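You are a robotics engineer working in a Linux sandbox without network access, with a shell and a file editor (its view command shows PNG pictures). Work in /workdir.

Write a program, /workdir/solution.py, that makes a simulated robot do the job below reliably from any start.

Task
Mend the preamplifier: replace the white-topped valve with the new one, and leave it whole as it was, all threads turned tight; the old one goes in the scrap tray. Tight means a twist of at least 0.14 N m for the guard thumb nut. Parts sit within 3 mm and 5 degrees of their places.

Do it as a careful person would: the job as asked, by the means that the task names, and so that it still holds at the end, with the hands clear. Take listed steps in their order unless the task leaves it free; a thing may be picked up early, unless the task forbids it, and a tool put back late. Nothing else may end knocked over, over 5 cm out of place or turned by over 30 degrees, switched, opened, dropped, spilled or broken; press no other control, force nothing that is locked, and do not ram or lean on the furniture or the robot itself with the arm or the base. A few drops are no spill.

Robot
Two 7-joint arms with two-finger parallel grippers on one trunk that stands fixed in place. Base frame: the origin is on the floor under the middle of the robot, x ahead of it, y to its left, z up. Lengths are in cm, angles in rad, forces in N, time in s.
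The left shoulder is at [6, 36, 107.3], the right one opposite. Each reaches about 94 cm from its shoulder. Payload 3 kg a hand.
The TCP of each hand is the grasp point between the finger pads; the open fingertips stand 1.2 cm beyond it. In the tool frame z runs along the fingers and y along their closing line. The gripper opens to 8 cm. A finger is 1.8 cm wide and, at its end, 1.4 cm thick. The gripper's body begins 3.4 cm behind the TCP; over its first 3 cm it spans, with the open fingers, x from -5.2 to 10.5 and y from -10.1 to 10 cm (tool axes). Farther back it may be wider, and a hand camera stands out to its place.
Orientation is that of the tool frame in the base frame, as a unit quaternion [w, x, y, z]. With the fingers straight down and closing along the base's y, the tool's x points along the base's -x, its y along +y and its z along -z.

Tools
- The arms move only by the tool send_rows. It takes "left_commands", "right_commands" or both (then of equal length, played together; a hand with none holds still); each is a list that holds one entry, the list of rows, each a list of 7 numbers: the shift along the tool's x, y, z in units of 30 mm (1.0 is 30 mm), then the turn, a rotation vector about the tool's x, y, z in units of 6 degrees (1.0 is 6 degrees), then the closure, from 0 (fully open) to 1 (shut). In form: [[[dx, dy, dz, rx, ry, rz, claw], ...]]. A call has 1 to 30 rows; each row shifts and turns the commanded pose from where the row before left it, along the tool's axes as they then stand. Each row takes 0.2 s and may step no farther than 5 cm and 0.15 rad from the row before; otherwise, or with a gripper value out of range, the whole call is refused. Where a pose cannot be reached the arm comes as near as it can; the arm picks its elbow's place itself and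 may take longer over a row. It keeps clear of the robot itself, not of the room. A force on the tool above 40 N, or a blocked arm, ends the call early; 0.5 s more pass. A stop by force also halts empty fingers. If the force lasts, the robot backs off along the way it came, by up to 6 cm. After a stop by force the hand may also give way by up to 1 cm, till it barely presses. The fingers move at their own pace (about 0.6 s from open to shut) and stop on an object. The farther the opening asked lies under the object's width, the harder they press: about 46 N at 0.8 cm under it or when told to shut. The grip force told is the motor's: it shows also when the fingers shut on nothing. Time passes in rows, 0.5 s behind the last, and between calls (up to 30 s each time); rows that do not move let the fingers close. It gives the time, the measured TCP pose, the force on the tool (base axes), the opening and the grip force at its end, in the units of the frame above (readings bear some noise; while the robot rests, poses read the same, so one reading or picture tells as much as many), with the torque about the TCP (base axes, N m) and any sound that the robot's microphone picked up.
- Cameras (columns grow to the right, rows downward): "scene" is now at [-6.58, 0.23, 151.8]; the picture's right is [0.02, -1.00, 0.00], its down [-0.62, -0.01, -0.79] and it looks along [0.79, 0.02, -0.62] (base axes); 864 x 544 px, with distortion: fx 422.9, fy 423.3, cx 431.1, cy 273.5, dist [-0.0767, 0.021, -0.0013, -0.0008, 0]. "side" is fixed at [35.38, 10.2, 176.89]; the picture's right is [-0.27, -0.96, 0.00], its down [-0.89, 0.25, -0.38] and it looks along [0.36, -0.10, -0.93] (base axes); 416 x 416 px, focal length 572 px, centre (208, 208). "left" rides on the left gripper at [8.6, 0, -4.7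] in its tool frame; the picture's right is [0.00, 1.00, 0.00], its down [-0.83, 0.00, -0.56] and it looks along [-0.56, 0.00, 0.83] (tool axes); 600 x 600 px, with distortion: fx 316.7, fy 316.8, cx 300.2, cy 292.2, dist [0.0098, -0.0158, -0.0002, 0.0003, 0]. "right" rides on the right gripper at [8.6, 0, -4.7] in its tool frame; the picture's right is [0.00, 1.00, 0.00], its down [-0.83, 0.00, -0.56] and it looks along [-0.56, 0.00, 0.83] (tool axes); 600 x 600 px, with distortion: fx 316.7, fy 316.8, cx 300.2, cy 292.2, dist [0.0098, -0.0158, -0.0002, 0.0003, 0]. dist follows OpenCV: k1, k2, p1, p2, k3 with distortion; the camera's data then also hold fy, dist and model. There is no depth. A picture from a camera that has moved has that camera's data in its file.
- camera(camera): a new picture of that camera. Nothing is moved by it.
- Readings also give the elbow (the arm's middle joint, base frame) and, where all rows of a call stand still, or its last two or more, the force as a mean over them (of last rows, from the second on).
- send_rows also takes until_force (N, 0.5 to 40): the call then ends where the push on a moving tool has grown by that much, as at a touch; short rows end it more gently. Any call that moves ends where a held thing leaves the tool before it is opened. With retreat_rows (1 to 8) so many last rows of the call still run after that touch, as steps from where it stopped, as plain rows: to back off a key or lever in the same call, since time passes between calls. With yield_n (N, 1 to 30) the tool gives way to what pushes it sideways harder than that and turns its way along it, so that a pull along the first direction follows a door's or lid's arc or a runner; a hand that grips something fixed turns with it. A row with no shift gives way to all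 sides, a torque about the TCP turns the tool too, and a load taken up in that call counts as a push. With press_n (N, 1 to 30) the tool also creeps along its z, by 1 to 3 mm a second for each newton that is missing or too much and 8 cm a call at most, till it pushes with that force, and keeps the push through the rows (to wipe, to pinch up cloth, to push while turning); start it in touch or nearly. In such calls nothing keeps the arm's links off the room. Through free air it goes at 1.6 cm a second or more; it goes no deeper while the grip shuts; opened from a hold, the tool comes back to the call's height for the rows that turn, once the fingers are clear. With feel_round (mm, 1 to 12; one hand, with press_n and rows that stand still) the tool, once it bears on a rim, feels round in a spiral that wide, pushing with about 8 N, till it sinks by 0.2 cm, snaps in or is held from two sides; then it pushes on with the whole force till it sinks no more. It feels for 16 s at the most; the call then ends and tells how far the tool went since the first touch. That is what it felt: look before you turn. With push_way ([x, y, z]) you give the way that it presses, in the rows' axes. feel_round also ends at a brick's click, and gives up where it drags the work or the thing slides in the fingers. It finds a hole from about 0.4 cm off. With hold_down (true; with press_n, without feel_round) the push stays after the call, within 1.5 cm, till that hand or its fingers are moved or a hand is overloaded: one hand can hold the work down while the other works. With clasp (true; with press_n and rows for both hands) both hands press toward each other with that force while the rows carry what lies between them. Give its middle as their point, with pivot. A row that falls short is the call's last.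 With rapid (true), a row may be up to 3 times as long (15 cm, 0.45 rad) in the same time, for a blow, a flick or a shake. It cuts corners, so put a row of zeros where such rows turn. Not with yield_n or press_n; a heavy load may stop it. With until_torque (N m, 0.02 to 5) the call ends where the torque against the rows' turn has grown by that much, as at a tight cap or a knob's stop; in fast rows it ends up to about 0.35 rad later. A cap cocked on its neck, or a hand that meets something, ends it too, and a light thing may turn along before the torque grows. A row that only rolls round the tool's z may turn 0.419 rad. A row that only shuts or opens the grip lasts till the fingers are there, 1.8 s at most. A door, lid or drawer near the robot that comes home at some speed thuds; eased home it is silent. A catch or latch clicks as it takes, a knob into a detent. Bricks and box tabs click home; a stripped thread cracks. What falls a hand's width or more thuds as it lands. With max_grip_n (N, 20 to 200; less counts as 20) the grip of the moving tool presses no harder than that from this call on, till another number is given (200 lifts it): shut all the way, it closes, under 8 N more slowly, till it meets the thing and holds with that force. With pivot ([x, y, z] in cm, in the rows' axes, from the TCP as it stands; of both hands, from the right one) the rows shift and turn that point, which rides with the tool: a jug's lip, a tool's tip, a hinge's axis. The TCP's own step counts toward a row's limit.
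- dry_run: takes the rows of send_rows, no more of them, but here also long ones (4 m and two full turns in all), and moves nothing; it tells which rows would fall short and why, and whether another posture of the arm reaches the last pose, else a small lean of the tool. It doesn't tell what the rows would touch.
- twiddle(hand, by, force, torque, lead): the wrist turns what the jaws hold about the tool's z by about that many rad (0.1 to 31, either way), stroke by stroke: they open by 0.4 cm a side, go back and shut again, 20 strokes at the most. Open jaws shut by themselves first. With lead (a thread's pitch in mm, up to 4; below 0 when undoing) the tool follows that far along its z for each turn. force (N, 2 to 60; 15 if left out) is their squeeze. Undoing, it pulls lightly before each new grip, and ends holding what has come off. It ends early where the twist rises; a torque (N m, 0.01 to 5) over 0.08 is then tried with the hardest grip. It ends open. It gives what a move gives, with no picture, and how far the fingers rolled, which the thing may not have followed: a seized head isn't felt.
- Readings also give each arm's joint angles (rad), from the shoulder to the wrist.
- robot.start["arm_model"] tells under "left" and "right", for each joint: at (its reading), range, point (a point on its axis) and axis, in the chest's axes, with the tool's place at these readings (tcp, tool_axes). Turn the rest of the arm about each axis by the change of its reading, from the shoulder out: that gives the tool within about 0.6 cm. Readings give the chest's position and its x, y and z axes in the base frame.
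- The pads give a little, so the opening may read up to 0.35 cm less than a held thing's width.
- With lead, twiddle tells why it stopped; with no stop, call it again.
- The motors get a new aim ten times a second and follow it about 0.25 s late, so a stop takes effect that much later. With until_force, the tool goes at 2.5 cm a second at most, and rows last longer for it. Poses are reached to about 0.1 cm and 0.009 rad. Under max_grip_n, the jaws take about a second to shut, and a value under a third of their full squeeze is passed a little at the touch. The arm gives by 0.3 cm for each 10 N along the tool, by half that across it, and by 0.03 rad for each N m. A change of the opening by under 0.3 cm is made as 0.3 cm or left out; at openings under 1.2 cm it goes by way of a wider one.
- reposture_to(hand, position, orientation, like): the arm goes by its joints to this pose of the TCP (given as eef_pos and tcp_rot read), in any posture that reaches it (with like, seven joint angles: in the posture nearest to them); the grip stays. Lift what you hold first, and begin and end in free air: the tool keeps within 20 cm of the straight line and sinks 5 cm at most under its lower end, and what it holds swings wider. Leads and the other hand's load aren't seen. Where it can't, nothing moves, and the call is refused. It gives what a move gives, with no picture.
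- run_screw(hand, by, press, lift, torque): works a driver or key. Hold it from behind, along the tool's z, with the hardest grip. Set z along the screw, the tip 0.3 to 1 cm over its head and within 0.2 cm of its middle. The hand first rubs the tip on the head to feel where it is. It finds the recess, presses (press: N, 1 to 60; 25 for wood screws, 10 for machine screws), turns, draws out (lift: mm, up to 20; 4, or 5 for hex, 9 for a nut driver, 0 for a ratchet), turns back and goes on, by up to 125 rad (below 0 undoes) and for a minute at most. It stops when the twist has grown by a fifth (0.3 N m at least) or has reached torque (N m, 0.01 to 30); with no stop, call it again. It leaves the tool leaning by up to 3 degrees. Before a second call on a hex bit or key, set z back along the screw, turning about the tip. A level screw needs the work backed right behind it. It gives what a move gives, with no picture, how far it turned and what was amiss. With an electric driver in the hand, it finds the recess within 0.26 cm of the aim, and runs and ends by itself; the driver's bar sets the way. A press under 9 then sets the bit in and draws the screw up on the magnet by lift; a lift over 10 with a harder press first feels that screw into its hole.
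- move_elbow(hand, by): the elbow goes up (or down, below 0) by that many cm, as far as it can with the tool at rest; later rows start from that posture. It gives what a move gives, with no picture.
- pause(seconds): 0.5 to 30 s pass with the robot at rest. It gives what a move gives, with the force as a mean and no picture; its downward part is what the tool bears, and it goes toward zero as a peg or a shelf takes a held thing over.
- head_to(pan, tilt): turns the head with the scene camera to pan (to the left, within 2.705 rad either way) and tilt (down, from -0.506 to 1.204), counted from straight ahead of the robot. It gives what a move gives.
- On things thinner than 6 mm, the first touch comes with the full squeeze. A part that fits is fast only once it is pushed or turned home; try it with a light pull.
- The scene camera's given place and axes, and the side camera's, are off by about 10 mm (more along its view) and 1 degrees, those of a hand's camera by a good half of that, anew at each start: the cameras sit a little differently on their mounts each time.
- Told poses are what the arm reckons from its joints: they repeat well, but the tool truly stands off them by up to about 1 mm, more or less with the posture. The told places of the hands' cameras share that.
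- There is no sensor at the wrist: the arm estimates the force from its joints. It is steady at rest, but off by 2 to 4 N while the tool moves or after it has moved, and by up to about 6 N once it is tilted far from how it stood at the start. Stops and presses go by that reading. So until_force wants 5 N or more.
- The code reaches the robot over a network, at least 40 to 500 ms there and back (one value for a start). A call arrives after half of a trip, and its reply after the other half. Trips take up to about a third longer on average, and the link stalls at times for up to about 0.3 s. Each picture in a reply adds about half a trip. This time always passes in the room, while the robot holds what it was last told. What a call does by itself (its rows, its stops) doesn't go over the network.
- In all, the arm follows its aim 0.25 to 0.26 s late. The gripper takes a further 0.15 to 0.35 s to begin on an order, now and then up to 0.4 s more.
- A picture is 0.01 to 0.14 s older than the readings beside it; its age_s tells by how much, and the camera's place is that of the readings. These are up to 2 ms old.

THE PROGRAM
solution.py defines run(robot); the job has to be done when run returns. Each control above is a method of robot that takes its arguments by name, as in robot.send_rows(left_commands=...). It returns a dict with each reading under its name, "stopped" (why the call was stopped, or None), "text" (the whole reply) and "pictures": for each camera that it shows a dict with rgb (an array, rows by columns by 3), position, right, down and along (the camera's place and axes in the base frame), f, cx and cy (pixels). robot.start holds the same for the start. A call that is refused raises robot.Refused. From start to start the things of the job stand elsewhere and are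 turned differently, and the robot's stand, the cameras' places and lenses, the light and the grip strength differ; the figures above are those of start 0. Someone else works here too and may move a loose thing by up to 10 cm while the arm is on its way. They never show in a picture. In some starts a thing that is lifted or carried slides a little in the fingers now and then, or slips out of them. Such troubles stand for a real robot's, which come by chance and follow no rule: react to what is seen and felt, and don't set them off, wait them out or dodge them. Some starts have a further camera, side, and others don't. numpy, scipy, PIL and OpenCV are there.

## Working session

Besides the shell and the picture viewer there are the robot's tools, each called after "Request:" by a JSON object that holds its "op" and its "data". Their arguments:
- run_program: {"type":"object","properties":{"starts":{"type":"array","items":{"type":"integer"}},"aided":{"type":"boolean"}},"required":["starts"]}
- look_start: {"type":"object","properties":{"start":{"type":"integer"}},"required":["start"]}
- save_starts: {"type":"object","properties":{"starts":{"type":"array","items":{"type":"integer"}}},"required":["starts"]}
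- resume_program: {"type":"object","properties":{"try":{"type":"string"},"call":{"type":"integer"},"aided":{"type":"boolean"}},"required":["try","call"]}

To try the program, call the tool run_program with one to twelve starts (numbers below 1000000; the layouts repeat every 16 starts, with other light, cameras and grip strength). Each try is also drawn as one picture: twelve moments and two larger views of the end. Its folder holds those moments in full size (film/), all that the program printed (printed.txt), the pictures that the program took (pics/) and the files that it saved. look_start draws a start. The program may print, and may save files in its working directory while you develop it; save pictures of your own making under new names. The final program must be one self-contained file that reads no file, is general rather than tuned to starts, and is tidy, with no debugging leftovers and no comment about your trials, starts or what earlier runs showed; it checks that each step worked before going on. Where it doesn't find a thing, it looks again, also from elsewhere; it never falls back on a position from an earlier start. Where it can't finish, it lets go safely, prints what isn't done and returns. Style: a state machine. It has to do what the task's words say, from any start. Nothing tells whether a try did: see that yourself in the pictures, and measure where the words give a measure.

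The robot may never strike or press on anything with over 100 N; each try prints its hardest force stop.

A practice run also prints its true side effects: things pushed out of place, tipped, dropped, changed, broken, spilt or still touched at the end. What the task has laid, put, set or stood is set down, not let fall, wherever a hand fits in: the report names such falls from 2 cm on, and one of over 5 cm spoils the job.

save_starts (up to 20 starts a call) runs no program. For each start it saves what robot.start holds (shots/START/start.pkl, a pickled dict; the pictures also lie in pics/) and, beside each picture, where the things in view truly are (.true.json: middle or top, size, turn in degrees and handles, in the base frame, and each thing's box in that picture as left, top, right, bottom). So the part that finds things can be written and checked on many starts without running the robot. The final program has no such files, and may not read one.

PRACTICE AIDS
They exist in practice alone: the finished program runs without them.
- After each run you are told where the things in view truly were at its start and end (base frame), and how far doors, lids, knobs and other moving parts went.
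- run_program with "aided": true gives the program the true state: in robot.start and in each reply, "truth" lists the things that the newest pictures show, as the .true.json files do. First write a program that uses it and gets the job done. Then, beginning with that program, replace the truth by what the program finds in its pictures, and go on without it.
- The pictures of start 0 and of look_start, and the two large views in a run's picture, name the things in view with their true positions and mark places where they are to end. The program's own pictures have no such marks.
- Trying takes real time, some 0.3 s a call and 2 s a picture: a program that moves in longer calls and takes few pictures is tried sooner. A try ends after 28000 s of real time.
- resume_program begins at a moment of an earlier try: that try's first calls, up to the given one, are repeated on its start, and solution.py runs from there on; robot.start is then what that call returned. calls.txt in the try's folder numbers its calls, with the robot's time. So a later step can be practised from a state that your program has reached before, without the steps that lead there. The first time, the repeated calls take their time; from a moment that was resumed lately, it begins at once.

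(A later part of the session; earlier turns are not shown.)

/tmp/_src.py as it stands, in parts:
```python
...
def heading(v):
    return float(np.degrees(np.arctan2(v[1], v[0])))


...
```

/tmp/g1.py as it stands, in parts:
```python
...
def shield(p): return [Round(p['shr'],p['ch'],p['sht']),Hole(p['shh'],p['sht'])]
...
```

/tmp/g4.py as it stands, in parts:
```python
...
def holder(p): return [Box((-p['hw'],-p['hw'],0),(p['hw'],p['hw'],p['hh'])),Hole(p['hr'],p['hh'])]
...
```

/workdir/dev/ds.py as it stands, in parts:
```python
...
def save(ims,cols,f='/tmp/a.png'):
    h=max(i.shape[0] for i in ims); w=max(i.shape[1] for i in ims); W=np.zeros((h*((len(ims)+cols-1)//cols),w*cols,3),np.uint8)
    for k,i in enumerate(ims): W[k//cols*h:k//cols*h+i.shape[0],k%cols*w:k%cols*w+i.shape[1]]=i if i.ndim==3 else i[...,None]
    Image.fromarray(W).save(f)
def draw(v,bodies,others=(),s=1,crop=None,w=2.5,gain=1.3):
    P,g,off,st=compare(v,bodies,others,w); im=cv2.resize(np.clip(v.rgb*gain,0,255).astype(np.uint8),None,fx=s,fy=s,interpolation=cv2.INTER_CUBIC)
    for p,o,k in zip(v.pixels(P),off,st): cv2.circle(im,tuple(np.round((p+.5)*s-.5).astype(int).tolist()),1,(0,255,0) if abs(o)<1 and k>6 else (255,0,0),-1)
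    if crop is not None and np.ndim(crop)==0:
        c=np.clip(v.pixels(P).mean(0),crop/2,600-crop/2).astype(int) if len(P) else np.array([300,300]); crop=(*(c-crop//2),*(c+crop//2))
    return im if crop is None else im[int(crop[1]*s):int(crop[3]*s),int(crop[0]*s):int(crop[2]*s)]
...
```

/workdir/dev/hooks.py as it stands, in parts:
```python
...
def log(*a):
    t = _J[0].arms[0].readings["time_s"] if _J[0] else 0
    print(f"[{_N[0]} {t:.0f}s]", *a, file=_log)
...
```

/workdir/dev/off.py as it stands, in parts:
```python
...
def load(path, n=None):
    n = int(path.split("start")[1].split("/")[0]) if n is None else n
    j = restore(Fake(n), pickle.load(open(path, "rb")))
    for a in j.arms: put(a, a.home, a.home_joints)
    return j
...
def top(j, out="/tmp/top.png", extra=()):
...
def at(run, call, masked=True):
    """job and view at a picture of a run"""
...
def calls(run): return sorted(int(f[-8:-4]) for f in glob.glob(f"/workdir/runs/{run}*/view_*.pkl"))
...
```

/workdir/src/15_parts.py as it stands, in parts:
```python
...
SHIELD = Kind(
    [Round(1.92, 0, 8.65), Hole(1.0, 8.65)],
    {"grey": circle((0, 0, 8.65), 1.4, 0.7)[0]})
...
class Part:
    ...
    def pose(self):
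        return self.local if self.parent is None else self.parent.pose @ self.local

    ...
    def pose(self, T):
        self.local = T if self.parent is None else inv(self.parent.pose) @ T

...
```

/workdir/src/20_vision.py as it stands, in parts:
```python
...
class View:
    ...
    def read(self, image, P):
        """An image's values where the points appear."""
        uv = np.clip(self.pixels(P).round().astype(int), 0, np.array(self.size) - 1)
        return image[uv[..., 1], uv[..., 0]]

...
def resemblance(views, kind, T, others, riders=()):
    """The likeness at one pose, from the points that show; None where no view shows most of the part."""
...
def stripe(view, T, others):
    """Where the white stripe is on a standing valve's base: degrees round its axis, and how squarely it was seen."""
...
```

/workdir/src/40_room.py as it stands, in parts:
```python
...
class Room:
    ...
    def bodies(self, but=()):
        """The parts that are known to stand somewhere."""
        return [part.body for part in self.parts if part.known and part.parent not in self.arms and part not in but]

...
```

```bash
cd /workdir; cat > dev/lg.sh <<'E'
#!/bin/bash
# lg.sh RUN [from_call] [to_call] [v|q|s]: compact log (s = only states, troubles, probes, notes)
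for f in $(ls -d /workdir/runs/$1*); do
awk -v a=${2:-0} -v b=${3:-99999} '{n=$1; gsub(/\[/,"",n); if ($1 !~ /^\[/ || (n+0>=a && n+0<=b)) print}' $f/log.txt | if [ "$4" = v ]; then grep -v " camera  \| measure \| hold " | sed -E 's/ q=\[[^]]*\]//; s/ cpu=0\.[0-9]//; s/send_rows/rows/; s/  +/ /g'; elif [ "$4" = q ]; then cat; elif [ "$4" = s ]; then grep -v "^\[[0-9]* [0-9]*s\]     [lr] \| measure \| hold \| choose " | sed -E 's/  +/ /g'; else grep -v "^\[[0-9]* [0-9]*s\]     [lr] " | sed -E 's/  +/ /g; s/ at \[[^]]*\] [-0-9.]*//'; fi | cut -c1-${W:-210}; done
E
W=330 dev/lg.sh 027_start3 236 320 v | grep -v "rows [0-9]* p=.*gap=[0-9.]*$" | head -60; dev/lg.sh 027_start3 204 236 s
```

```text
[236 829s] STATE TIGHTEN_NUTS
[236 829s] choose right nut ('left', array([0. , 0. , 1.45]), array([ 0., 0., -1.]))
[241 840s] l rows 10 {'until_force': 6.0} p=[74.42 -3.06 81.47] yaw=45.1 lean=0.3 F=[1.3 1.4 1.9] gap=3.81
[251 853s] l rows 9 {'until_force': 6.0} p=[76.24 9.41 96.93] yaw=30.0 lean=0.6 F=[ 0.2 1.8 -0.7] gap=1.95 stopped in row 6: TOUCH
[251 853s] probe right nut off=[-0. -0.06 0.56] yaw=-0.22
[254 857s] l rows 9 {'until_force': 6.0} p=[76.19 9.4 96.29] yaw=30.4 lean=0.2 F=[ 1.3 -1.1 1.1] gap=1.95 stopped in row 7: TOUCH
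[254 857s] probe right nut off=[-0.06 -0.07 -0.08] yaw=0.14
[255 898s] l twiddle {'by': 12.5, 'force': 20, 'torque': 0.22, 'lead': 0.8} p=[76.17 9.4 96.21] yaw=-146.0 lean=0.7 F=[ 1.4 1.4 -0.9] gap=3.17 fingers rolled: 12.497 strokes: 5
[256 948s] l twiddle {'by': 12.5, 'force': 20, 'torque': 0.22, 'lead': 0.8} p=[76.14 9.39 96.03] yaw=-142.4 lean=0.8 F=[ 0.6 -0.2 -0.9] gap=3.17 fingers rolled: 12.497 strokes: 5
[257 999s] l twiddle {'by': 12.5, 'force': 20, 'torque': 0.22, 'lead': 0.8} p=[76.13 9.39 95.88] yaw=-139.3 lean=1.5 F=[-1. 0. -0.1] gap=3.17 fingers rolled: 12.497 strokes: 5
[258 1013s] l twiddle {'by': 12.5, 'force': 20, 'torque': 0.22, 'lead': 0.8} p=[76.11 9.39 95.88] yaw=-174.4 lean=1.5 F=[ 1.4 -0.1 -1.1] gap=3.17 fingers rolled: 0.367 strokes: 2 stopped: the twist at the wrist rose to the torque asked for
[259 1016s] l rows 24 p=[76.26 9.59 97.41] yaw=104.0 lean=0.7 F=[-0.6 0.2 -0.2] gap=3.17 left hand out of reach, approached as far as the arm can: row 13 (row 13: joint 7 at its end (1 is at the shoulder); short by 0.2 cm and 0.105 rad)
[259 1016s] choose left nut ('left', array([0. , 0. , 1.45]), array([ 0., 0., -1.]))
[261 1023s] l rows 26 p=[76.24 9.64 98.42] yaw=104.0 lean=0.7 F=[ 1.5 -0.9 -1. ] gap=3.87 cpu=4.1 left hand out of reach, approached as far as the arm can: row 2 (row 2: joint 7 at its end (1 is at the shoulder); short by 1.0 cm and 0.0 rad)
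[261 1023s] PRED left dq=[ 0.8 -0.11 -0.11 -1.03 -0.16 -0.07 -3.06] elbow [38.05 61.08] room 61
[262 1024s] l move_elbow {'by': 25} p=[76.25 9.66 98.42] yaw=104.0 lean=0.7 F=[ 1.4 -0.3 -0.5] gap=3.87 left hand out of reach, approached as far as the arm can: row 1
[262 1024s] TROUBLE TIGHTEN_NUTS: the left arm was stopped: its elbow has no room
[265 1034s] l move_elbow {'by': 25} p=[65.79 31.88 99.85] yaw=-48.9 lean=8.0 F=[ 0.5 -0.7 -0.9] gap=3.87 left hand out of reach, approached as far as the arm can: row 1
[269 1041s] l reposture_to p=[ 48.04 36.03 118.28] yaw=0.1 lean=0.2 F=[ 1.3 1.2 -0.6] gap=3.87
[271 1044s] STATE TIGHTEN_NUTS
[271 1044s] choose left nut ('left', array([0. , 0. , 1.45]), array([ 0., 0., -1.]))
[277 1057s] l rows 10 {'until_force': 6.0} p=[76.44 37.06 81.5 ] yaw=5.0 lean=0.1 F=[0.3 0.6 0.8] gap=3.87
[286 1069s] l rows 9 {'until_force': 6.0} p=[76.23 20.65 96.92] yaw=14.8 lean=0.1 F=[ 1.6 0.9 -2.1] gap=2.02 stopped in row 5: TOUCH
[286 1069s] probe left nut off=[-0.01 -0.03 0.54] yaw=-0.06
[289 1072s] l rows 8 {'until_force': 6.0} p=[76.22 20.77 96.97] yaw=14.8 lean=0.1 F=[1.9 0.4 0. ] gap=2.02 stopped in row 3: TOUCH
[289 1072s] probe left nut off=[-0.02 0.09 0.59] yaw=-0.06
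[292 1076s] l rows 9 {'until_force': 6.0} p=[76.38 20.65 96.99] yaw=14.8 lean=0.3 F=[ 0.2 -0.5 -0.4] gap=2.02 stopped in row 5: TOUCH
[292 1076s] probe left nut off=[ 0.14 -0.02 0.61] yaw=-0.06
[295 1080s] l rows 9 {'until_force': 6.0} p=[76.14 20.63 96.36] yaw=14.8 lean=0.3 F=[-0.2 0.6 0.5] gap=2.02 stopped in row 8: TOUCH
[295 1080s] probe left nut off=[-0.1 -0.04 -0.02] yaw=-0.06
[296 1121s] l twiddle {'by': 12.5, 'force': 20, 'torque': 0.22, 'lead': 0.8} p=[76.12 20.63 96.26] yaw=-161.5 lean=0.4 F=[0. 0.1 0. ] gap=3.26 fingers rolled: 12.497 strokes: 5
[297 1172s] l twiddle {'by': 12.5, 'force': 20, 'torque': 0.22, 'lead': 0.8} p=[76.12 20.63 96.1 ] yaw=-157.9 lean=0.7 F=[ 0.2 0.4 -0.2] gap=3.23 fingers rolled: 12.497 strokes: 5
[298 1222s] l twiddle {'by': 12.5, 'force': 20, 'torque': 0.22, 'lead': 0.8} p=[76.04 20.6 95.94] yaw=-154.3 lean=0.7 F=[ 0.6 0.4 -0.7] gap=3.26 fingers rolled: 12.497 strokes: 5
[299 1282s] l twiddle {'by': 12.5, 'force': 20, 'torque': 0.22, 'lead': 0.8} p=[76.01 20.62 95.96] yaw=-163.9 lean=1.4 F=[ 0.1 0.9 -0.6] gap=3.14 fingers rolled: 12.497 strokes: 6
[300 1339s] l twiddle {'by': 12.5, 'force': 20, 'torque': 0.22, 'lead': 0.8} p=[75.84 20.55 96.01] yaw=-160.2 lean=1.1 F=[ 1. 1.6 -1.5] gap=3.23 fingers rolled: 12.497 strokes: 5
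[301 1394s] l twiddle {'by': 12.5, 'force': 20, 'torque': 0.22, 'lead': 0.8} p=[76.06 20.64 96.09] yaw=-156.2 lean=1.8 F=[ 0.3 0.7 -0.8] gap=3.23 fingers rolled: 12.497 strokes: 5
[301 1394s] TROUBLE TIGHTEN_NUTS: the left nut does not come tight
[307 1408s] STATE TIGHTEN_NUTS
[307 1408s] choose left nut ('left', array([0. , 0. , 1.45]), array([ 0., 0., -1.]))
[312 1419s] l rows 9 {'until_force': 6.0} p=[75.97 20.64 95.86] yaw=0.8 lean=0.3 F=[0.8 0.5 0.7] gap=3.84
[314 1481s] l twiddle {'by': 12.5, 'force': 20, 'torque': 0.22, 'lead': 0.8} p=[75.96 20.68 95.94] yaw=4.4 lean=0.6 F=[-0.5 -0.7 -0.5] gap=3.2 fingers rolled: 12.497 strokes: 7
[315 1528s] l twiddle {'by': 12.5, 'force': 20, 'torque': 0.22, 'lead': 0.8} p=[75.98 20.73 95.96] yaw=-39.3 lean=0.4 F=[ 0.1 0.8 -0.8] gap=3.23 fingers rolled: 4.887 strokes: 6 stopped: the twist at the wrist rose to the torque asked for
[316 1530s] STATE INSPECT
[204 782s] STATE FIT_PLATE
[217 804s] probe guard plate off=[-0.06 -0.06 1.97] yaw=-0.18
[220 807s] probe guard plate off=[ 0.02 -0.05 2.03] yaw=-0.18
[224 812s] probe guard plate off=[-0.04 0.09 2.08] yaw=0.31
[227 816s] probe guard plate off=[0.2 0.03 2.08] yaw=-0.26
[231 820s] probe guard plate off=[0.1 0.06 2.08] yaw=-0.26
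[234 826s] probe guard plate off=[ 0.01 -0.07 -0.01] yaw=0.15
[234 826s] let go guard plate [76.24 15.05 93.44] [76.24 15.11 93.45]
[236 829s] STATE TIGHTEN_NUTS
```

```bash
cd /workdir; dev/lg.sh 027_start0 152 262 | grep -v " nut " | cut -c1-200; dev/lg.sh 027_start0 262 460 s | grep -v "probe new valve off=.* 1\.[34]" ; W=250 dev/lg.sh 027_start0 456 530 v | grep twiddle | cut -c1-14,80-
```

```text
[152 658s] STATE FIT_VALVE
[156 665s] measure preamplifier sup=0.65 d=[ 0.14 -0.11 0. ] 
[156 665s] measure holder sup=0.62 d=[-0.07 0.05 0. ] ERR [ 0.02 0.17 -0.1 ] yaw 19.8/-70.0 tilt 0.0/0
[156 665s] measure shield sup=0.58 d=[-0.07 -0.03 0. ] ERR [-0.04 0.05 -0.07] yaw -45.1/-136.0 tilt 0.0/0
[156 665s] measure guard plate sup=0.63 d=[-0. 0.03 0. ] ERR [ 0.04 0.14 -0.11] yaw 90.2/0.0 tilt 0.0/0
[156 665s] measure new valve sup=0.65 d=[-0. 0.07 0. ] ERR [ 0.01 0.03 -0.1 ] yaw -55.2/114.0 tilt 0.0/0
[159 668s] measure holder sup=0.71 d=[-0.02 -0.06 0. ] ERR [ 0. 0.11 -0.1 ] yaw 19.7/-70.0 tilt 0.0/0
[159 668s] measure shield sup=0.66 d=[0.06 0.16 0. ] ERR [ 0.02 0.21 -0.07] yaw -45.1/-136.0 tilt 0.0/0
[159 668s] measure new valve sup=0.70 d=[0.02 0.01 0. ] ERR [ 0.01 -0.01 -0.1 ] yaw -55.3/114.0 tilt 0.0/0
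[162 674s] measure holder sup=0.65 d=[ 0.05 -0.03 0. ] ERR [ 0.05 0.08 -0.1 ] yaw 19.8/-70.0 tilt 0.0/0
[162 674s] measure shield sup=0.50 d=[ 0.03 -0.11 0. ] ERR [ 0.04 0.1 -0.07] yaw -45.1/-136.0 tilt 0.0/0
[162 674s] measure new valve sup=0.54 d=[-0.01 0.04 0. ] ERR [ 0.05 -0.01 -0.1 ] yaw -55.2/114.0 tilt 0.0/0
[165 678s] measure preamplifier sup=0.68 d=[-0.14 0.04 0. ] 
[165 678s] measure holder sup=0.64 d=[-0.01 -0. -0. ] ERR [ 0.04 0.08 -0.1 ] yaw 20.0/-70.0 tilt 0.0/0
[165 678s] measure shield sup=0.40 d=[-0.01 -0.05 0. ] ERR [ 0.03 0.05 -0.07] yaw -45.1/-136.0 tilt 0.0/0
[165 678s] measure new valve sup=0.62 d=[0.03 0.02 0. ] ERR [ 0.08 0.01 -0.1 ] yaw -55.0/114.0 tilt 0.0/0
[165 678s] stripe True ERR [ 0.08 0.01 -0.1 ] yaw -156.6/114.0 tilt 0.0/0
[165 678s] choose new valve ('left', array([0. , 0. , 6.1]), array([ 0., 0., -1.]))
[168 681s] measure preamplifier sup=0.67 d=[-0.01 0.1 -0. ] 
[168 681s] measure holder sup=0.62 d=[-0.02 0.03 -0. ] ERR [ 0.02 0.11 -0.1 ] yaw 19.9/-70.0 tilt 0.0/0
[168 681s] measure shield sup=0.42 d=[-0.01 0.1 0. ] ERR [ 0.02 0.15 -0.07] yaw -45.1/-136.0 tilt 0.0/0
[168 681s] NOT CONFIRMED shield
[168 681s] seek shield False
[168 681s] TROUBLE FIT_VALVE: not where it was: the shield
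[173 691s] measure preamplifier sup=0.65 d=[ 0.07 -0.1 0. ] 
[173 691s] measure scrap tray sup=0.76 d=[ 0.23 -0.07 0. ] ERR [ 0.19 -0.08 -0.1 ] yaw 81.5/-98.0 tilt 0.0/0
[173 691s] measure holder sup=0.67 d=[ 0.02 -0.03 0. ] 
[173 691s] measure guard plate sup=0.62 d=[ 0.04 -0.04 -0. ] ERR [ 0.08 0.11 -0.11] yaw 90.2/0.0 tilt 0.0/0
[173 691s] seek shield False
[173 691s] seek shield False
[178 699s] measure preamplifier sup=0.58 d=[-0.04 0.06 0. ] 
[178 699s] measure scrap tray sup=0.75 d=[ 0. -0. 0.] ERR [ 0.2 -0.08 -0.1 ] yaw 81.5/-98.0 tilt 0.0/0
[178 699s] measure holder sup=0.64 d=[-0.01 -0. 0. ] ERR [ 0.03 0.08 -0.1 ] yaw 19.3/-70.0 tilt 0.0/0
[178 699s] measure guard plate sup=0.68 d=[-0.03 0.01 0. ] ERR [ 0.05 0.12 -0.11] yaw 90.2/0.0 tilt 0.0/0
[178 699s] seek shield True [80.3 28. 79.9] ERR [-0. 0.1 -0.07] yaw -45.0/-136.0 tilt 0.0/0
[178 699s] STATE FIT_VALVE
[181 702s] measure preamplifier sup=0.65 d=[ 0.09 -0.13 0. ] 
[181 702s] measure holder sup=0.61 d=[-0.01 -0.02 0. ] ERR [ 0.02 0.07 -0.1 ] yaw 19.3/-70.0 tilt 0.0/0
[181 702s] measure shield sup=0.56 d=[-0.05 -0.07 0. ] ERR [-0.05 0.03 -0.07] yaw -45.0/-136.0 tilt 0.0/0
[181 702s] measure guard plate sup=0.62 d=[-0.01 0.01 0. ] ERR [ 0.04 0.13 -0.11] yaw 90.2/0.0 tilt 0.0/0
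[181 702s] measure new valve sup=0.65 d=[-0.04 0. 0. ] ERR [ 0.02 0.01 -0.1 ] yaw -157.3/114.0 tilt 0.0/0
[184 706s] measure holder sup=0.67 d=[-0.02 0.02 0. ] ERR [-0. 0.09 -0.1 ] yaw 19.9/-70.0 tilt 0.0/0
[184 706s] measure shield sup=0.65 d=[0.07 0.19 0. ] ERR [ 0.02 0.22 -0.07] yaw -45.0/-136.0 tilt 0.0/0
[184 706s] measure new valve sup=0.69 d=[ 0.03 -0.02 0. ] ERR [ 0.02 0.01 -0.1 ] yaw -156.7/114.0 tilt 0.0/0
[187 712s] measure holder sup=0.64 d=[0.01 0.02 0. ] ERR [ 0.01 0.12 -0.1 ] yaw 19.8/-70.0 tilt 0.0/0
[187 712s] measure shield sup=0.44 d=[-0.03 -0.07 0. ] ERR [-0.01 0.15 -0.07] yaw -45.0/-136.0 tilt 0.0/0
[187 712s] measure new valve sup=0.55 d=[-0.01 0.01 0. ] ERR [ 0.02 0.04 -0.1 ] yaw -156.8/114.0 tilt 0.0/0
[190 715s] measure preamplifier sup=0.69 d=[-0.13 0.07 0. ] 
[190 715s] measure holder sup=0.67 d=[ 0.03 -0.04 0. ] ERR [ 0.03 0.07 -0.1 ] yaw 19.8/-70.0 tilt 0.0/0
[190 715s] measure shield sup=0.44 d=[ 0.04 -0.1 0. ] ERR [ 0.03 0.05 -0.07] yaw -45.0/-136.0 tilt 0.0/0
[190 715s] measure new valve sup=0.68 d=[0.01 0.01 0. ] ERR [ 0.06 0.01 -0.1 ] yaw -156.8/114.0 tilt 0.0/0
[190 715s] stripe True ERR [ 0.06 0.01 -0.1 ] yaw -156.8/114.0 tilt 0.0/0
[190 715s] choose new valve ('left', array([0. , 0. , 6.1]), array([ 0., 0., -1.]))
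[193 718s] measure holder sup=0.63 d=[-0. 0.01 0. ] ERR [ 0.03 0.09 -0.1 ] yaw 19.9/-70.0 tilt 0.0/0
[193 718s] measure shield sup=0.40 d=[0.01 0.09 0. ] ERR [ 0.03 0.14 -0.07] yaw -45.0/-136.0 tilt 0.0/0
[193 718s] NOT CONFIRMED shield
[193 718s] seek shield False
[193 718s] TROUBLE FIT_VALVE: not where it was: the shield
[198 728s] measure preamplifier sup=0.65 d=[ 0.05 -0. 0. ] 
[198 728s] measure scrap tray sup=0.74 d=[-0.02 0. 0. ] ERR [ 0.17 -0.08 -0.1 ] yaw 81.4/-98.0 tilt 0.0/0
[198 728s] measure holder sup=0.72 d=[-0.02 -0.01 -0. ] 
[198 728s] measure guard plate sup=0.69 d=[-0. -0.05 -0. ] ERR [ 0.04 0.08 -0.11] yaw 90.2/0.0 tilt 0.0/0
[198 728s] seek shield False
[198 728s] seek shield False
[203 736s] measure preamplifier sup=0.59 d=[-0.04 0.06 0. ] 
[203 736s] measure scrap tray sup=0.74 d=[-0. 0. 0.] ERR [ 0.17 -0.08 -0.1 ] yaw 81.4/-98.0 tilt 0.0/0
[203 736s] measure holder sup=0.65 d=[ 0. -0.01 0. ] ERR [ 0.01 0.07 -0.1 ] yaw 19.5/-70.0 tilt 0.0/0
[203 736s] measure guard plate sup=0.72 d=[-0. 0.01 0. ] ERR [ 0.04 0.08 -0.11] yaw 90.2/0.0 tilt 0.0/0
[203 736s] seek shield True [80.3 27.98 79.9 ] ERR [-0. 0.08 -0.07] yaw -45.0/-136.0 tilt 0.0/0
[203 736s] STATE FIT_VALVE
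[206 740s] measure preamplifier sup=0.68 d=[ 0.14 -0.11 0. ] 
[206 740s] measure holder sup=0.59 d=[ 0.03 0.02 -0. ] ERR [ 0.04 0.08 -0.1 ] yaw 19.2/-70.0 tilt 0.0/0
[206 740s] measure shield sup=0.59 d=[0.06 0.04 0. ] ERR [ 0.06 0.12 -0.07] yaw -45.0/-136.0 tilt 0.0/0
[206 740s] measure guard plate sup=0.62 d=[ 0.02 0.06 -0. ] ERR [ 0.06 0.15 -0.11] yaw 90.3/0.0 tilt 0.0/0
[206 740s] measure new valve sup=0.64 d=[-0.03 -0. 0. ] ERR [ 0.03 0.02 -0.1 ] yaw -157.4/114.0 tilt 0.0/0
[209 743s] measure holder sup=0.63 d=[-0.07 -0.01 0. ] ERR [-0.03 0.07 -0.1 ] yaw 19.9/-70.0 tilt 0.0/0
[209 743s] measure shield sup=0.65 d=[-0.06 0.05 0. ] ERR [ 0. 0.17 -0.07] yaw -45.0/-136.0 tilt 0.0/0
[209 743s] measure new valve sup=0.67 d=[ 0.04 -0.02 0. ] ERR [ 0. -0.02 -0.1 ] yaw -156.7/114.0 tilt 0.0/0
[212 749s] measure holder sup=0.65 d=[0.07 0.03 0. ] ERR [ 0.04 0.1 -0.1 ] yaw 19.6/-70.0 tilt 0.0/0
[212 749s] measure shield sup=0.44 d=[ 0.02 -0.04 0. ] ERR [ 0.03 0.13 -0.07] yaw -45.0/-136.0 tilt 0.0/0
[212 749s] measure new valve sup=0.52 d=[-0.02 0.02 0. ] ERR [ 0.05 0.03 -0.1 ] yaw -157.0/114.0 tilt 0.0/0
[215 752s] measure preamplifier sup=0.69 d=[-0.13 0.07 -0. ] 
[215 752s] measure holder sup=0.67 d=[ 0. -0.01 0. ] ERR [ 0.04 0.08 -0.1 ] yaw 19.9/-70.0 tilt 0.0/0
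[215 752s] measure shield sup=0.43 d=[ 0. -0.07 0. ] ERR [ 0.03 0.06 -0.07] yaw -45.0/-136.0 tilt 0.0/0
[215 752s] measure new valve sup=0.66 d=[0.01 0.01 0. ] ERR [ 0.06 0.02 -0.1 ] yaw -156.7/114.0 tilt 0.0/0
[215 752s] stripe True ERR [ 0.06 0.02 -0.1 ] yaw -156.7/114.0 tilt 0.0/0
[215 752s] choose new valve ('left', array([0. , 0. , 6.1]), array([ 0., 0., -1.]))
[218 756s] measure holder sup=0.62 d=[0. 0.01 0. ] ERR [ 0.04 0.09 -0.1 ] yaw 19.9/-70.0 tilt 0.0/0
[218 756s] measure shield sup=0.40 d=[0. 0.08 0. ] ERR [ 0.03 0.14 -0.07] yaw -45.0/-136.0 tilt 0.0/0
[218 756s] NOT CONFIRMED shield
[218 756s] seek shield False
[218 756s] TROUBLE FIT_VALVE: not where it was: the shield
[224 767s] measure preamplifier sup=0.63 d=[ 0.03 -0.01 0. ] 
[224 767s] measure scrap tray sup=0.76 d=[0.01 0.02 0. ] ERR [ 0.18 -0.05 -0.1 ] yaw 81.5/-98.0 tilt 0.0/0
[224 767s] measure holder sup=0.67 d=[-0.01 -0.02 0. ] 
[224 767s] measure guard plate sup=0.62 d=[ 0. -0.05 0. ] ERR [ 0.06 0.1 -0.11] yaw 90.2/0.0 tilt 0.0/0
[224 767s] seek shield False
[224 767s] seek shield False
[229 776s] measure preamplifier sup=0.60 d=[-0.02 0.05 -0. ] 
[229 776s] measure scrap tray sup=0.75 d=[0. 0. 0.] ERR [ 0.18 -0.05 -0.1 ] yaw 81.5/-98.0 tilt 0.0/0
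[229 776s] measure holder sup=0.64 d=[-0. -0. 0.] ERR [ 0.04 0.06 -0.1 ] yaw 19.4/-70.0 tilt 0.0/0
[229 776s] measure guard plate sup=0.69 d=[-0. 0.01 0. ] ERR [ 0.06 0.11 -0.11] yaw 90.2/0.0 tilt 0.0/0
[229 776s] seek shield True [80.29 27.98 79.9 ] ERR [-0.01 0.08 -0.07] yaw -45.0/-136.0 tilt 0.0/0
[229 776s] STATE FIT_VALVE
[232 779s] measure preamplifier sup=0.67 d=[ 0.12 -0.14 -0. ] 
[232 779s] measure holder sup=0.59 d=[-0. -0.01 0. ] ERR [ 0.03 0.05 -0.1 ] yaw 19.3/-70.0 tilt 0.0/0
[232 779s] measure shield sup=0.56 d=[-0.02 -0.05 0. ] ERR [-0.03 0.03 -0.07] yaw -45.0/-136.0 tilt 0.0/0
[232 779s] measure guard plate sup=0.61 d=[-0.01 0.02 0. ] ERR [ 0.05 0.13 -0.11] yaw 90.3/0.0 tilt 0.0/0
[232 779s] measure new valve sup=0.67 d=[-0.03 0. 0. ] ERR [ 0.03 -0.01 -0.1 ] yaw -157.4/114.0 tilt 0.0/0
[235 783s] measure holder sup=0.65 d=[-0.03 0.06 -0. ] ERR [-0. 0.11 -0.1 ] yaw 19.9/-70.0 tilt 0.0/0
[235 783s] measure shield sup=0.65 d=[0.04 0.17 0. ] ERR [ 0.02 0.19 -0.07] yaw -45.0/-136.0 tilt 0.0/0
[235 783s] measure new valve sup=0.65 d=[ 0.03 -0.02 0. ] ERR [ 0.03 0.03 -0.1 ] yaw -156.8/114.0 tilt 0.0/0
[238 785s] measure holder sup=0.57 d=[ 0.04 -0.03 0. ] ERR [ 0.04 0.08 -0.1 ] yaw 19.5/-70.0 tilt 0.0/0
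[238 785s] measure guard plate sup=0.81 d=[-0. 0.03 0. ] ERR [ 0.05 0.16 -0.11] yaw 90.2/0.0 tilt 0.0/0
[238 785s] measure new valve sup=0.57 d=[-0.02 -0.02 0. ] ERR [ 0.04 -0.02 -0.1 ] yaw 41.2/114.0 tilt 0.0/0
[238 785s] stripe True ERR [ 0.04 -0.02 -0.1 ] yaw 41.2/114.0 tilt 0.0/0
[238 785s] choose new valve ('left', array([0. , 0. , 6.1]), array([ 0., 0., -1.]))
[241 791s] measure holder sup=0.62 d=[-0.03 0.02 0. ] ERR [ 0.01 0.1 -0.1 ] yaw 19.8/-70.0 tilt 0.0/0
[241 791s] measure shield sup=0.39 d=[-0.04 -0.06 0. ] ERR [-0.02 0.13 -0.07] yaw -45.0/-136.0 tilt 0.0/0
[241 791s] measure new valve sup=0.53 d=[-0. 0.04 0. ] ERR [ 0.01 0.04 -0.1 ] yaw 41.5/114.0 tilt 0.0/0
[243 794s] measure new valve sup=0.52 d=[ 0.05 -0. 0. ] ERR [ 0.06 0.03 -0.1 ] yaw 41.5/114.0 tilt 0.0/0
[247 799s] hold new valve sup=0.45 move=[-0.01 0. -0.03] -0.1 belief ERR [ 0.11 -0.03 0.16] yaw 41.4/113.0 tilt 0.0/0 fit ERR [ 0.09 -0.03 0.13] yaw 41.4/113.0 tilt 0.1/0
[249 803s] hold new valve sup=0.65 move=[ 0.05 -0. -0.17] 1.0 belief ERR [0.1 0.02 0.11] yaw -0.3/72.0 tilt 0.5/1 fit ERR [ 0.19 0.02 -0.06] yaw -0.3/72.0 tilt 1.5/1
[249 803s] measure preamplifier sup=0.64 d=[-0.1 0.24 0. ] 
[249 803s] measure preamplifier sup=0.63 d=[0. 0. 0.] 
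[251 807s] probe new valve off=[ 0.01 -0.07 1.19] yaw=-0.13
[254 810s] probe new valve off=[-0.07 0.11 1.38] yaw=-0.54
[259 816s] probe new valve off=[ 0.08 -0.02 1.34] yaw=0.38
[264 822s] probe new valve off=[-0.05 -0.02 1.19] yaw=-1.21
[270 829s] probe new valve off=[-0.07 -0.06 1.16] yaw=0.80
[272 832s] probe new valve off=[-0.09 -0.08 1.17] yaw=0.79
[274 834s] probe new valve off=[-0.11 -0.07 1.18] yaw=0.80
[280 842s] probe new valve off=[-0.08 -0.08 1.17] yaw=0.54
[284 846s] probe new valve off=[-0.06 -0.04 1.18] yaw=1.05
[300 865s] probe new valve off=[-0.04 -0.1 1.17] yaw=-0.54
[303 868s] probe new valve off=[-0.04 -0.04 1.17] yaw=-0.54
[305 871s] probe new valve off=[-0.05 -0.02 1.18] yaw=-0.54
[312 879s] probe new valve off=[-0.04 -0.13 1.18] yaw=1.56
[315 883s] probe new valve off=[-0.11 -0.1 1.19] yaw=-0.64
[335 906s] probe new valve off=[-0.07 -0.03 1.17] yaw=-0.96
[337 909s] probe new valve off=[-0.07 -0.01 1.15] yaw=-0.96
[340 912s] probe new valve off=[-0.13 -0.08 1.18] yaw=-0.13
[343 916s] probe new valve off=[-0.06 -0.01 1.16] yaw=-0.64
[345 919s] probe new valve off=[-0.06 -0.02 1.19] yaw=-0.64
[347 921s] probe new valve off=[-0.05 -0.03 1.18] yaw=-0.64
[350 925s] probe new valve off=[-0.05 -0.02 1.16] yaw=-0.70
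[354 930s] probe new valve off=[-0.07 -0.03 1.18] yaw=-1.21
[356 932s] probe new valve off=[-0.06 -0.02 1.15] yaw=-1.21
[358 935s] probe new valve off=[-0.08 -0.01 1.17] yaw=-1.21
[362 939s] probe new valve off=[-0.04 -0.03 1.18] yaw=-1.21
[367 945s] probe new valve off=[-0.11 -0.11 1.2 ] yaw=-0.64
[371 949s] probe new valve off=[-0.13 -0.07 1.19] yaw=-0.64
[383 963s] TROUBLE FIT_VALVE: the new valve does not go into its place
[389 974s] STATE FIT_VALVE
[394 986s] probe new valve off=[ 0.03 0.03 -0.03] yaw=0.34
[394 986s] let go new valve [78.56 18.94 80.47] [78.53 18.91 80.5 ]
[402 994s] stripe True ERR [ 0.02 0.11 -0.1 ] yaw -43.4/-134.0 tilt 0.0/0
[418 1019s] probe new valve off=[-0.05 0.06 0.1 ] yaw=0.23
[419 1021s] NOTE heard: snap
[419 1021s] let go new valve [76.13 5.06 84.44] [76.2 5.04 84.5 ]
[421 1025s] STATE FIT_SHIELD
[435 1053s] probe shield off=[ 0.07 -0.02 1.52] yaw=0.34
[438 1058s] probe shield off=[-0.07 0.01 0.07] yaw=0.34
[438 1058s] let go shield [76.04 4.97 84.42] [76.11 4.97 84.35]
[440 1061s] STATE FIT_PLATE
[454 1086s] probe guard plate off=[-0.03 -0.03 -0.02] yaw=-0.27
[454 1086s] let go guard plate [76.1 5.03 93.3 ] [76.12 5.07 93.32]
[456 1088s] STATE TIGHTEN_NUTS
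[476 1169s] r [76.12 -0.65 96.03] yaw=3.8 lean=0.5 F=[ 0.8 -0.6 1.1] gap=3.18 fingers rolled: 12.497 strokes: 5
[477 1219s] r [76.14 -0.55 95.88] yaw=6.9 lean=0.8 F=[ 0.4 -1.2 1.2] gap=3.16 fingers rolled: 12.497 strokes: 5
[478 1269s] r [76.08 -0.65 95.66] yaw=9.5 lean=1.0 F=[ 0.8 -1.9 1.1] gap=3.16 fingers rolled: 12.497 strokes: 5
[479 1333s] r [75.78 -0.71 95.66] yaw=1.7 lean=1.0 F=[ 1. -0.9 0.8] gap=3.15 fingers rolled: 12.497 strokes: 6
[480 1389s] r [76.09 -0.68 95.66] yaw=5.5 lean=1.1 F=[-0.1 -1.4 1.4] gap=3.23 fingers rolled: 12.497 strokes: 5
[481 1459s] r [75.97 -0.66 95.6 ] yaw=9.6 lean=1.0 F=[ 0.2 -1.6 1.1] gap=3.28 fingers rolled: 12.497 strokes: 8
[494 1529s] r [75.86 -0.71 95.94] yaw=44.0 lean=0.4 F=[-0.4 -1.3 0.8] gap=3.23 fingers rolled: 5.445 strokes: 6 stopped: the twist at the wrist rose to the torque asked for
[523 1610s] l [76.15 10.54 96.03] yaw=167.5 lean=0.6 F=[-0.4 1.9 0.3] gap=3.25 fingers rolled: 12.497 strokes: 5
[524 1660s] l [76.19 10.54 95.89] yaw=171.7 lean=0.8 F=[-0.3 1.7 0.9] gap=3.26 fingers rolled: 12.497 strokes: 5
[525 1711s] l [76.09 10.54 95.7 ] yaw=174.8 lean=1.1 F=[-1.4 1.7 0.8] gap=3.18 fingers rolled: 12.497 strokes: 5
[526 1777s] l [76.09 10.54 95.8 ] yaw=-93.1 lean=0.6 F=[-0.9 0.8 1.1] gap=3.2 fingers rolled: 7.819 strokes: 8
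[527 1848s] l [76.06 10.54 95.92] yaw=-79.8 lean=0.8 F=[-0.1 1.5 0.6] gap=3.2 fingers rolled: 10.228 strokes: 8 stopped: the twist at the wrist rose to the torque asked for
```

```bash
cd /workdir; cat > /tmp/t.py <<'E'
exec(open("/workdir/dev/off.py").read())
ims=[]
print([c for c in calls("027_start0") if 160<c<180])
for c in (168,170,173,178,238,165):
    if c not in calls("027_start0"): continue
    j, arm, v = at("027_start0", c)
    j.shield.lost = False
    print(c, resemblance([v], SHIELD, j.shield.pose, j.room.bodies([j.shield])), stripe(v, j.new.pose, j.room.bodies([j.new])))
    ims.append(draw(v, [j.shield.body], s=1))
save(ims,3)
E
OMP_NUM_THREADS=1 python /tmp/t.py
```

```text
[161, 162, 164, 165, 168, 170, 173, 176, 178]
168 0.35 (np.float64(179.7138348166986), np.float64(0.6360415403214033))
170 0.9394185483455658 (None, 0.0)
173 None (None, 0.0)
178 0.9200805127620697 (None, 0.0)
238 None (None, 0.0)
165 0.8049999922513962 (np.float64(78.4591495215817), np.float64(0.9323788775023675))
```

View /tmp/a.png

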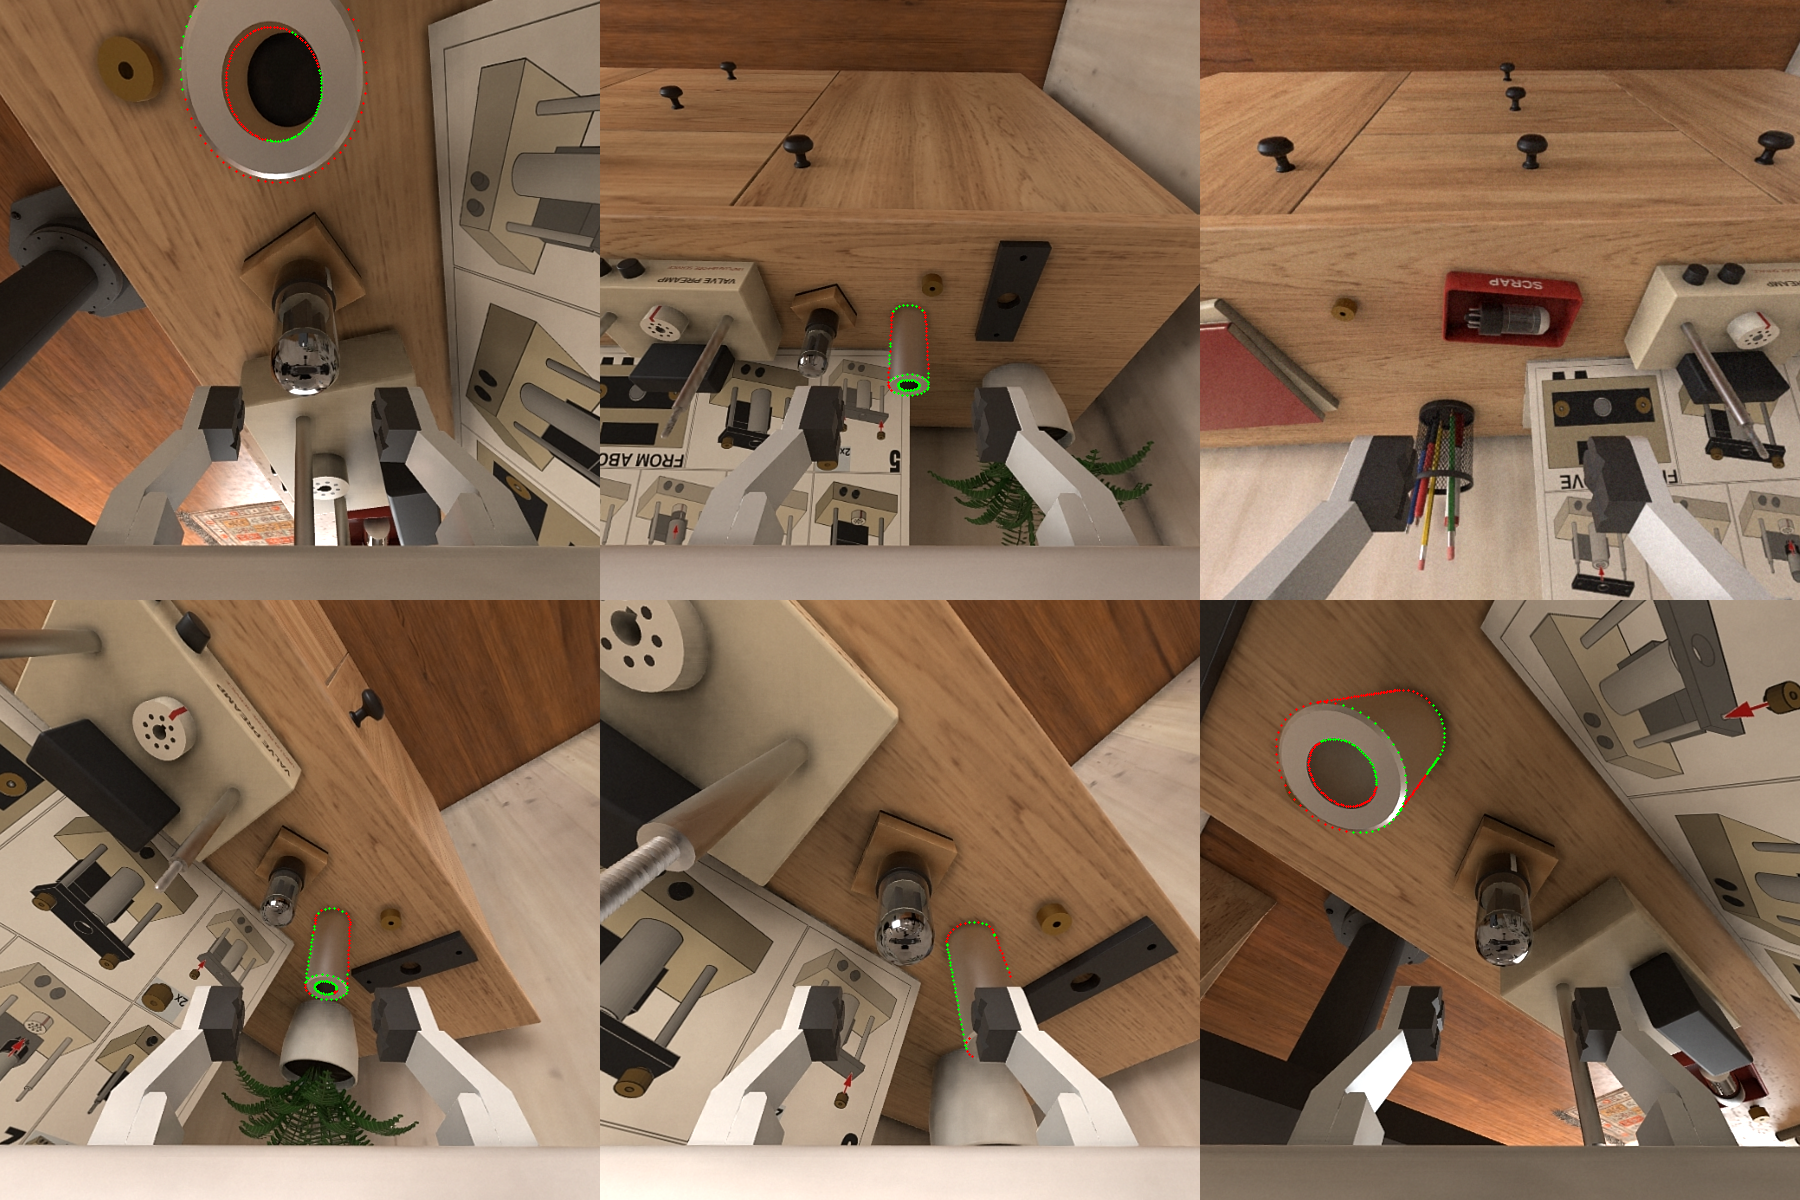

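```bash
cd /workdir; cat > /tmp/t.py <<'E'
exec(open("/workdir/dev/off.py").read())
ims=[]
for n in (6, 2, 9, 11):
    j = load(f"/workdir/dev/st/{n}.pkl", n)
    top(j); im = cv2.imread("/tmp/top.png"); c = j.new.middle; u, v = int(750 - c[1]*10), int(900 - (c[0]-35)*10)
    ims.append(cv2.resize(im[v-150:v+150, u-150:u+150], None, fx=1.5, fy=1.5))
    print(n, j.new.middle, heading(j.new.pose[:3, 2]), j.holder.pose[:3, 3], heading(j.holder.pose[:3, 0]), j.amp.pose[:3, 3], j.room.corners.ravel())
save(ims, 4)
E
OMP_NUM_THREADS=1 python /tmp/t.py
```

```text
6 [71.6  20.41 81.56] -17.488251057271253 [73.11 26.17 80.  ] -121.59774490703374 [71.13  9.9  80.  ] [ 62.85 -33.39 103.54  63.32]
2 [81.82 24.94 81.56] 156.53767852508582 [74.63 23.66 80.  ] -116.85494863845663 [76.12  5.02 80.  ] [ 67.83 -47.44 108.13  57.35]
9 [71.93 26.59 81.56] -37.70979777812877 [73.48 13.56 80.  ] -110.39165072476642 [71.02 -0.02 80.  ] [ 62.79 -52.51 103.43  53.3 ]
11 [57.11 34.98 81.56] -122.15493157307603 [65.71 31.65 80.  ] -102.98364937855663 [60.99 14.97 80.  ] [ 52.77 -38.49  94.45  67.23]
```

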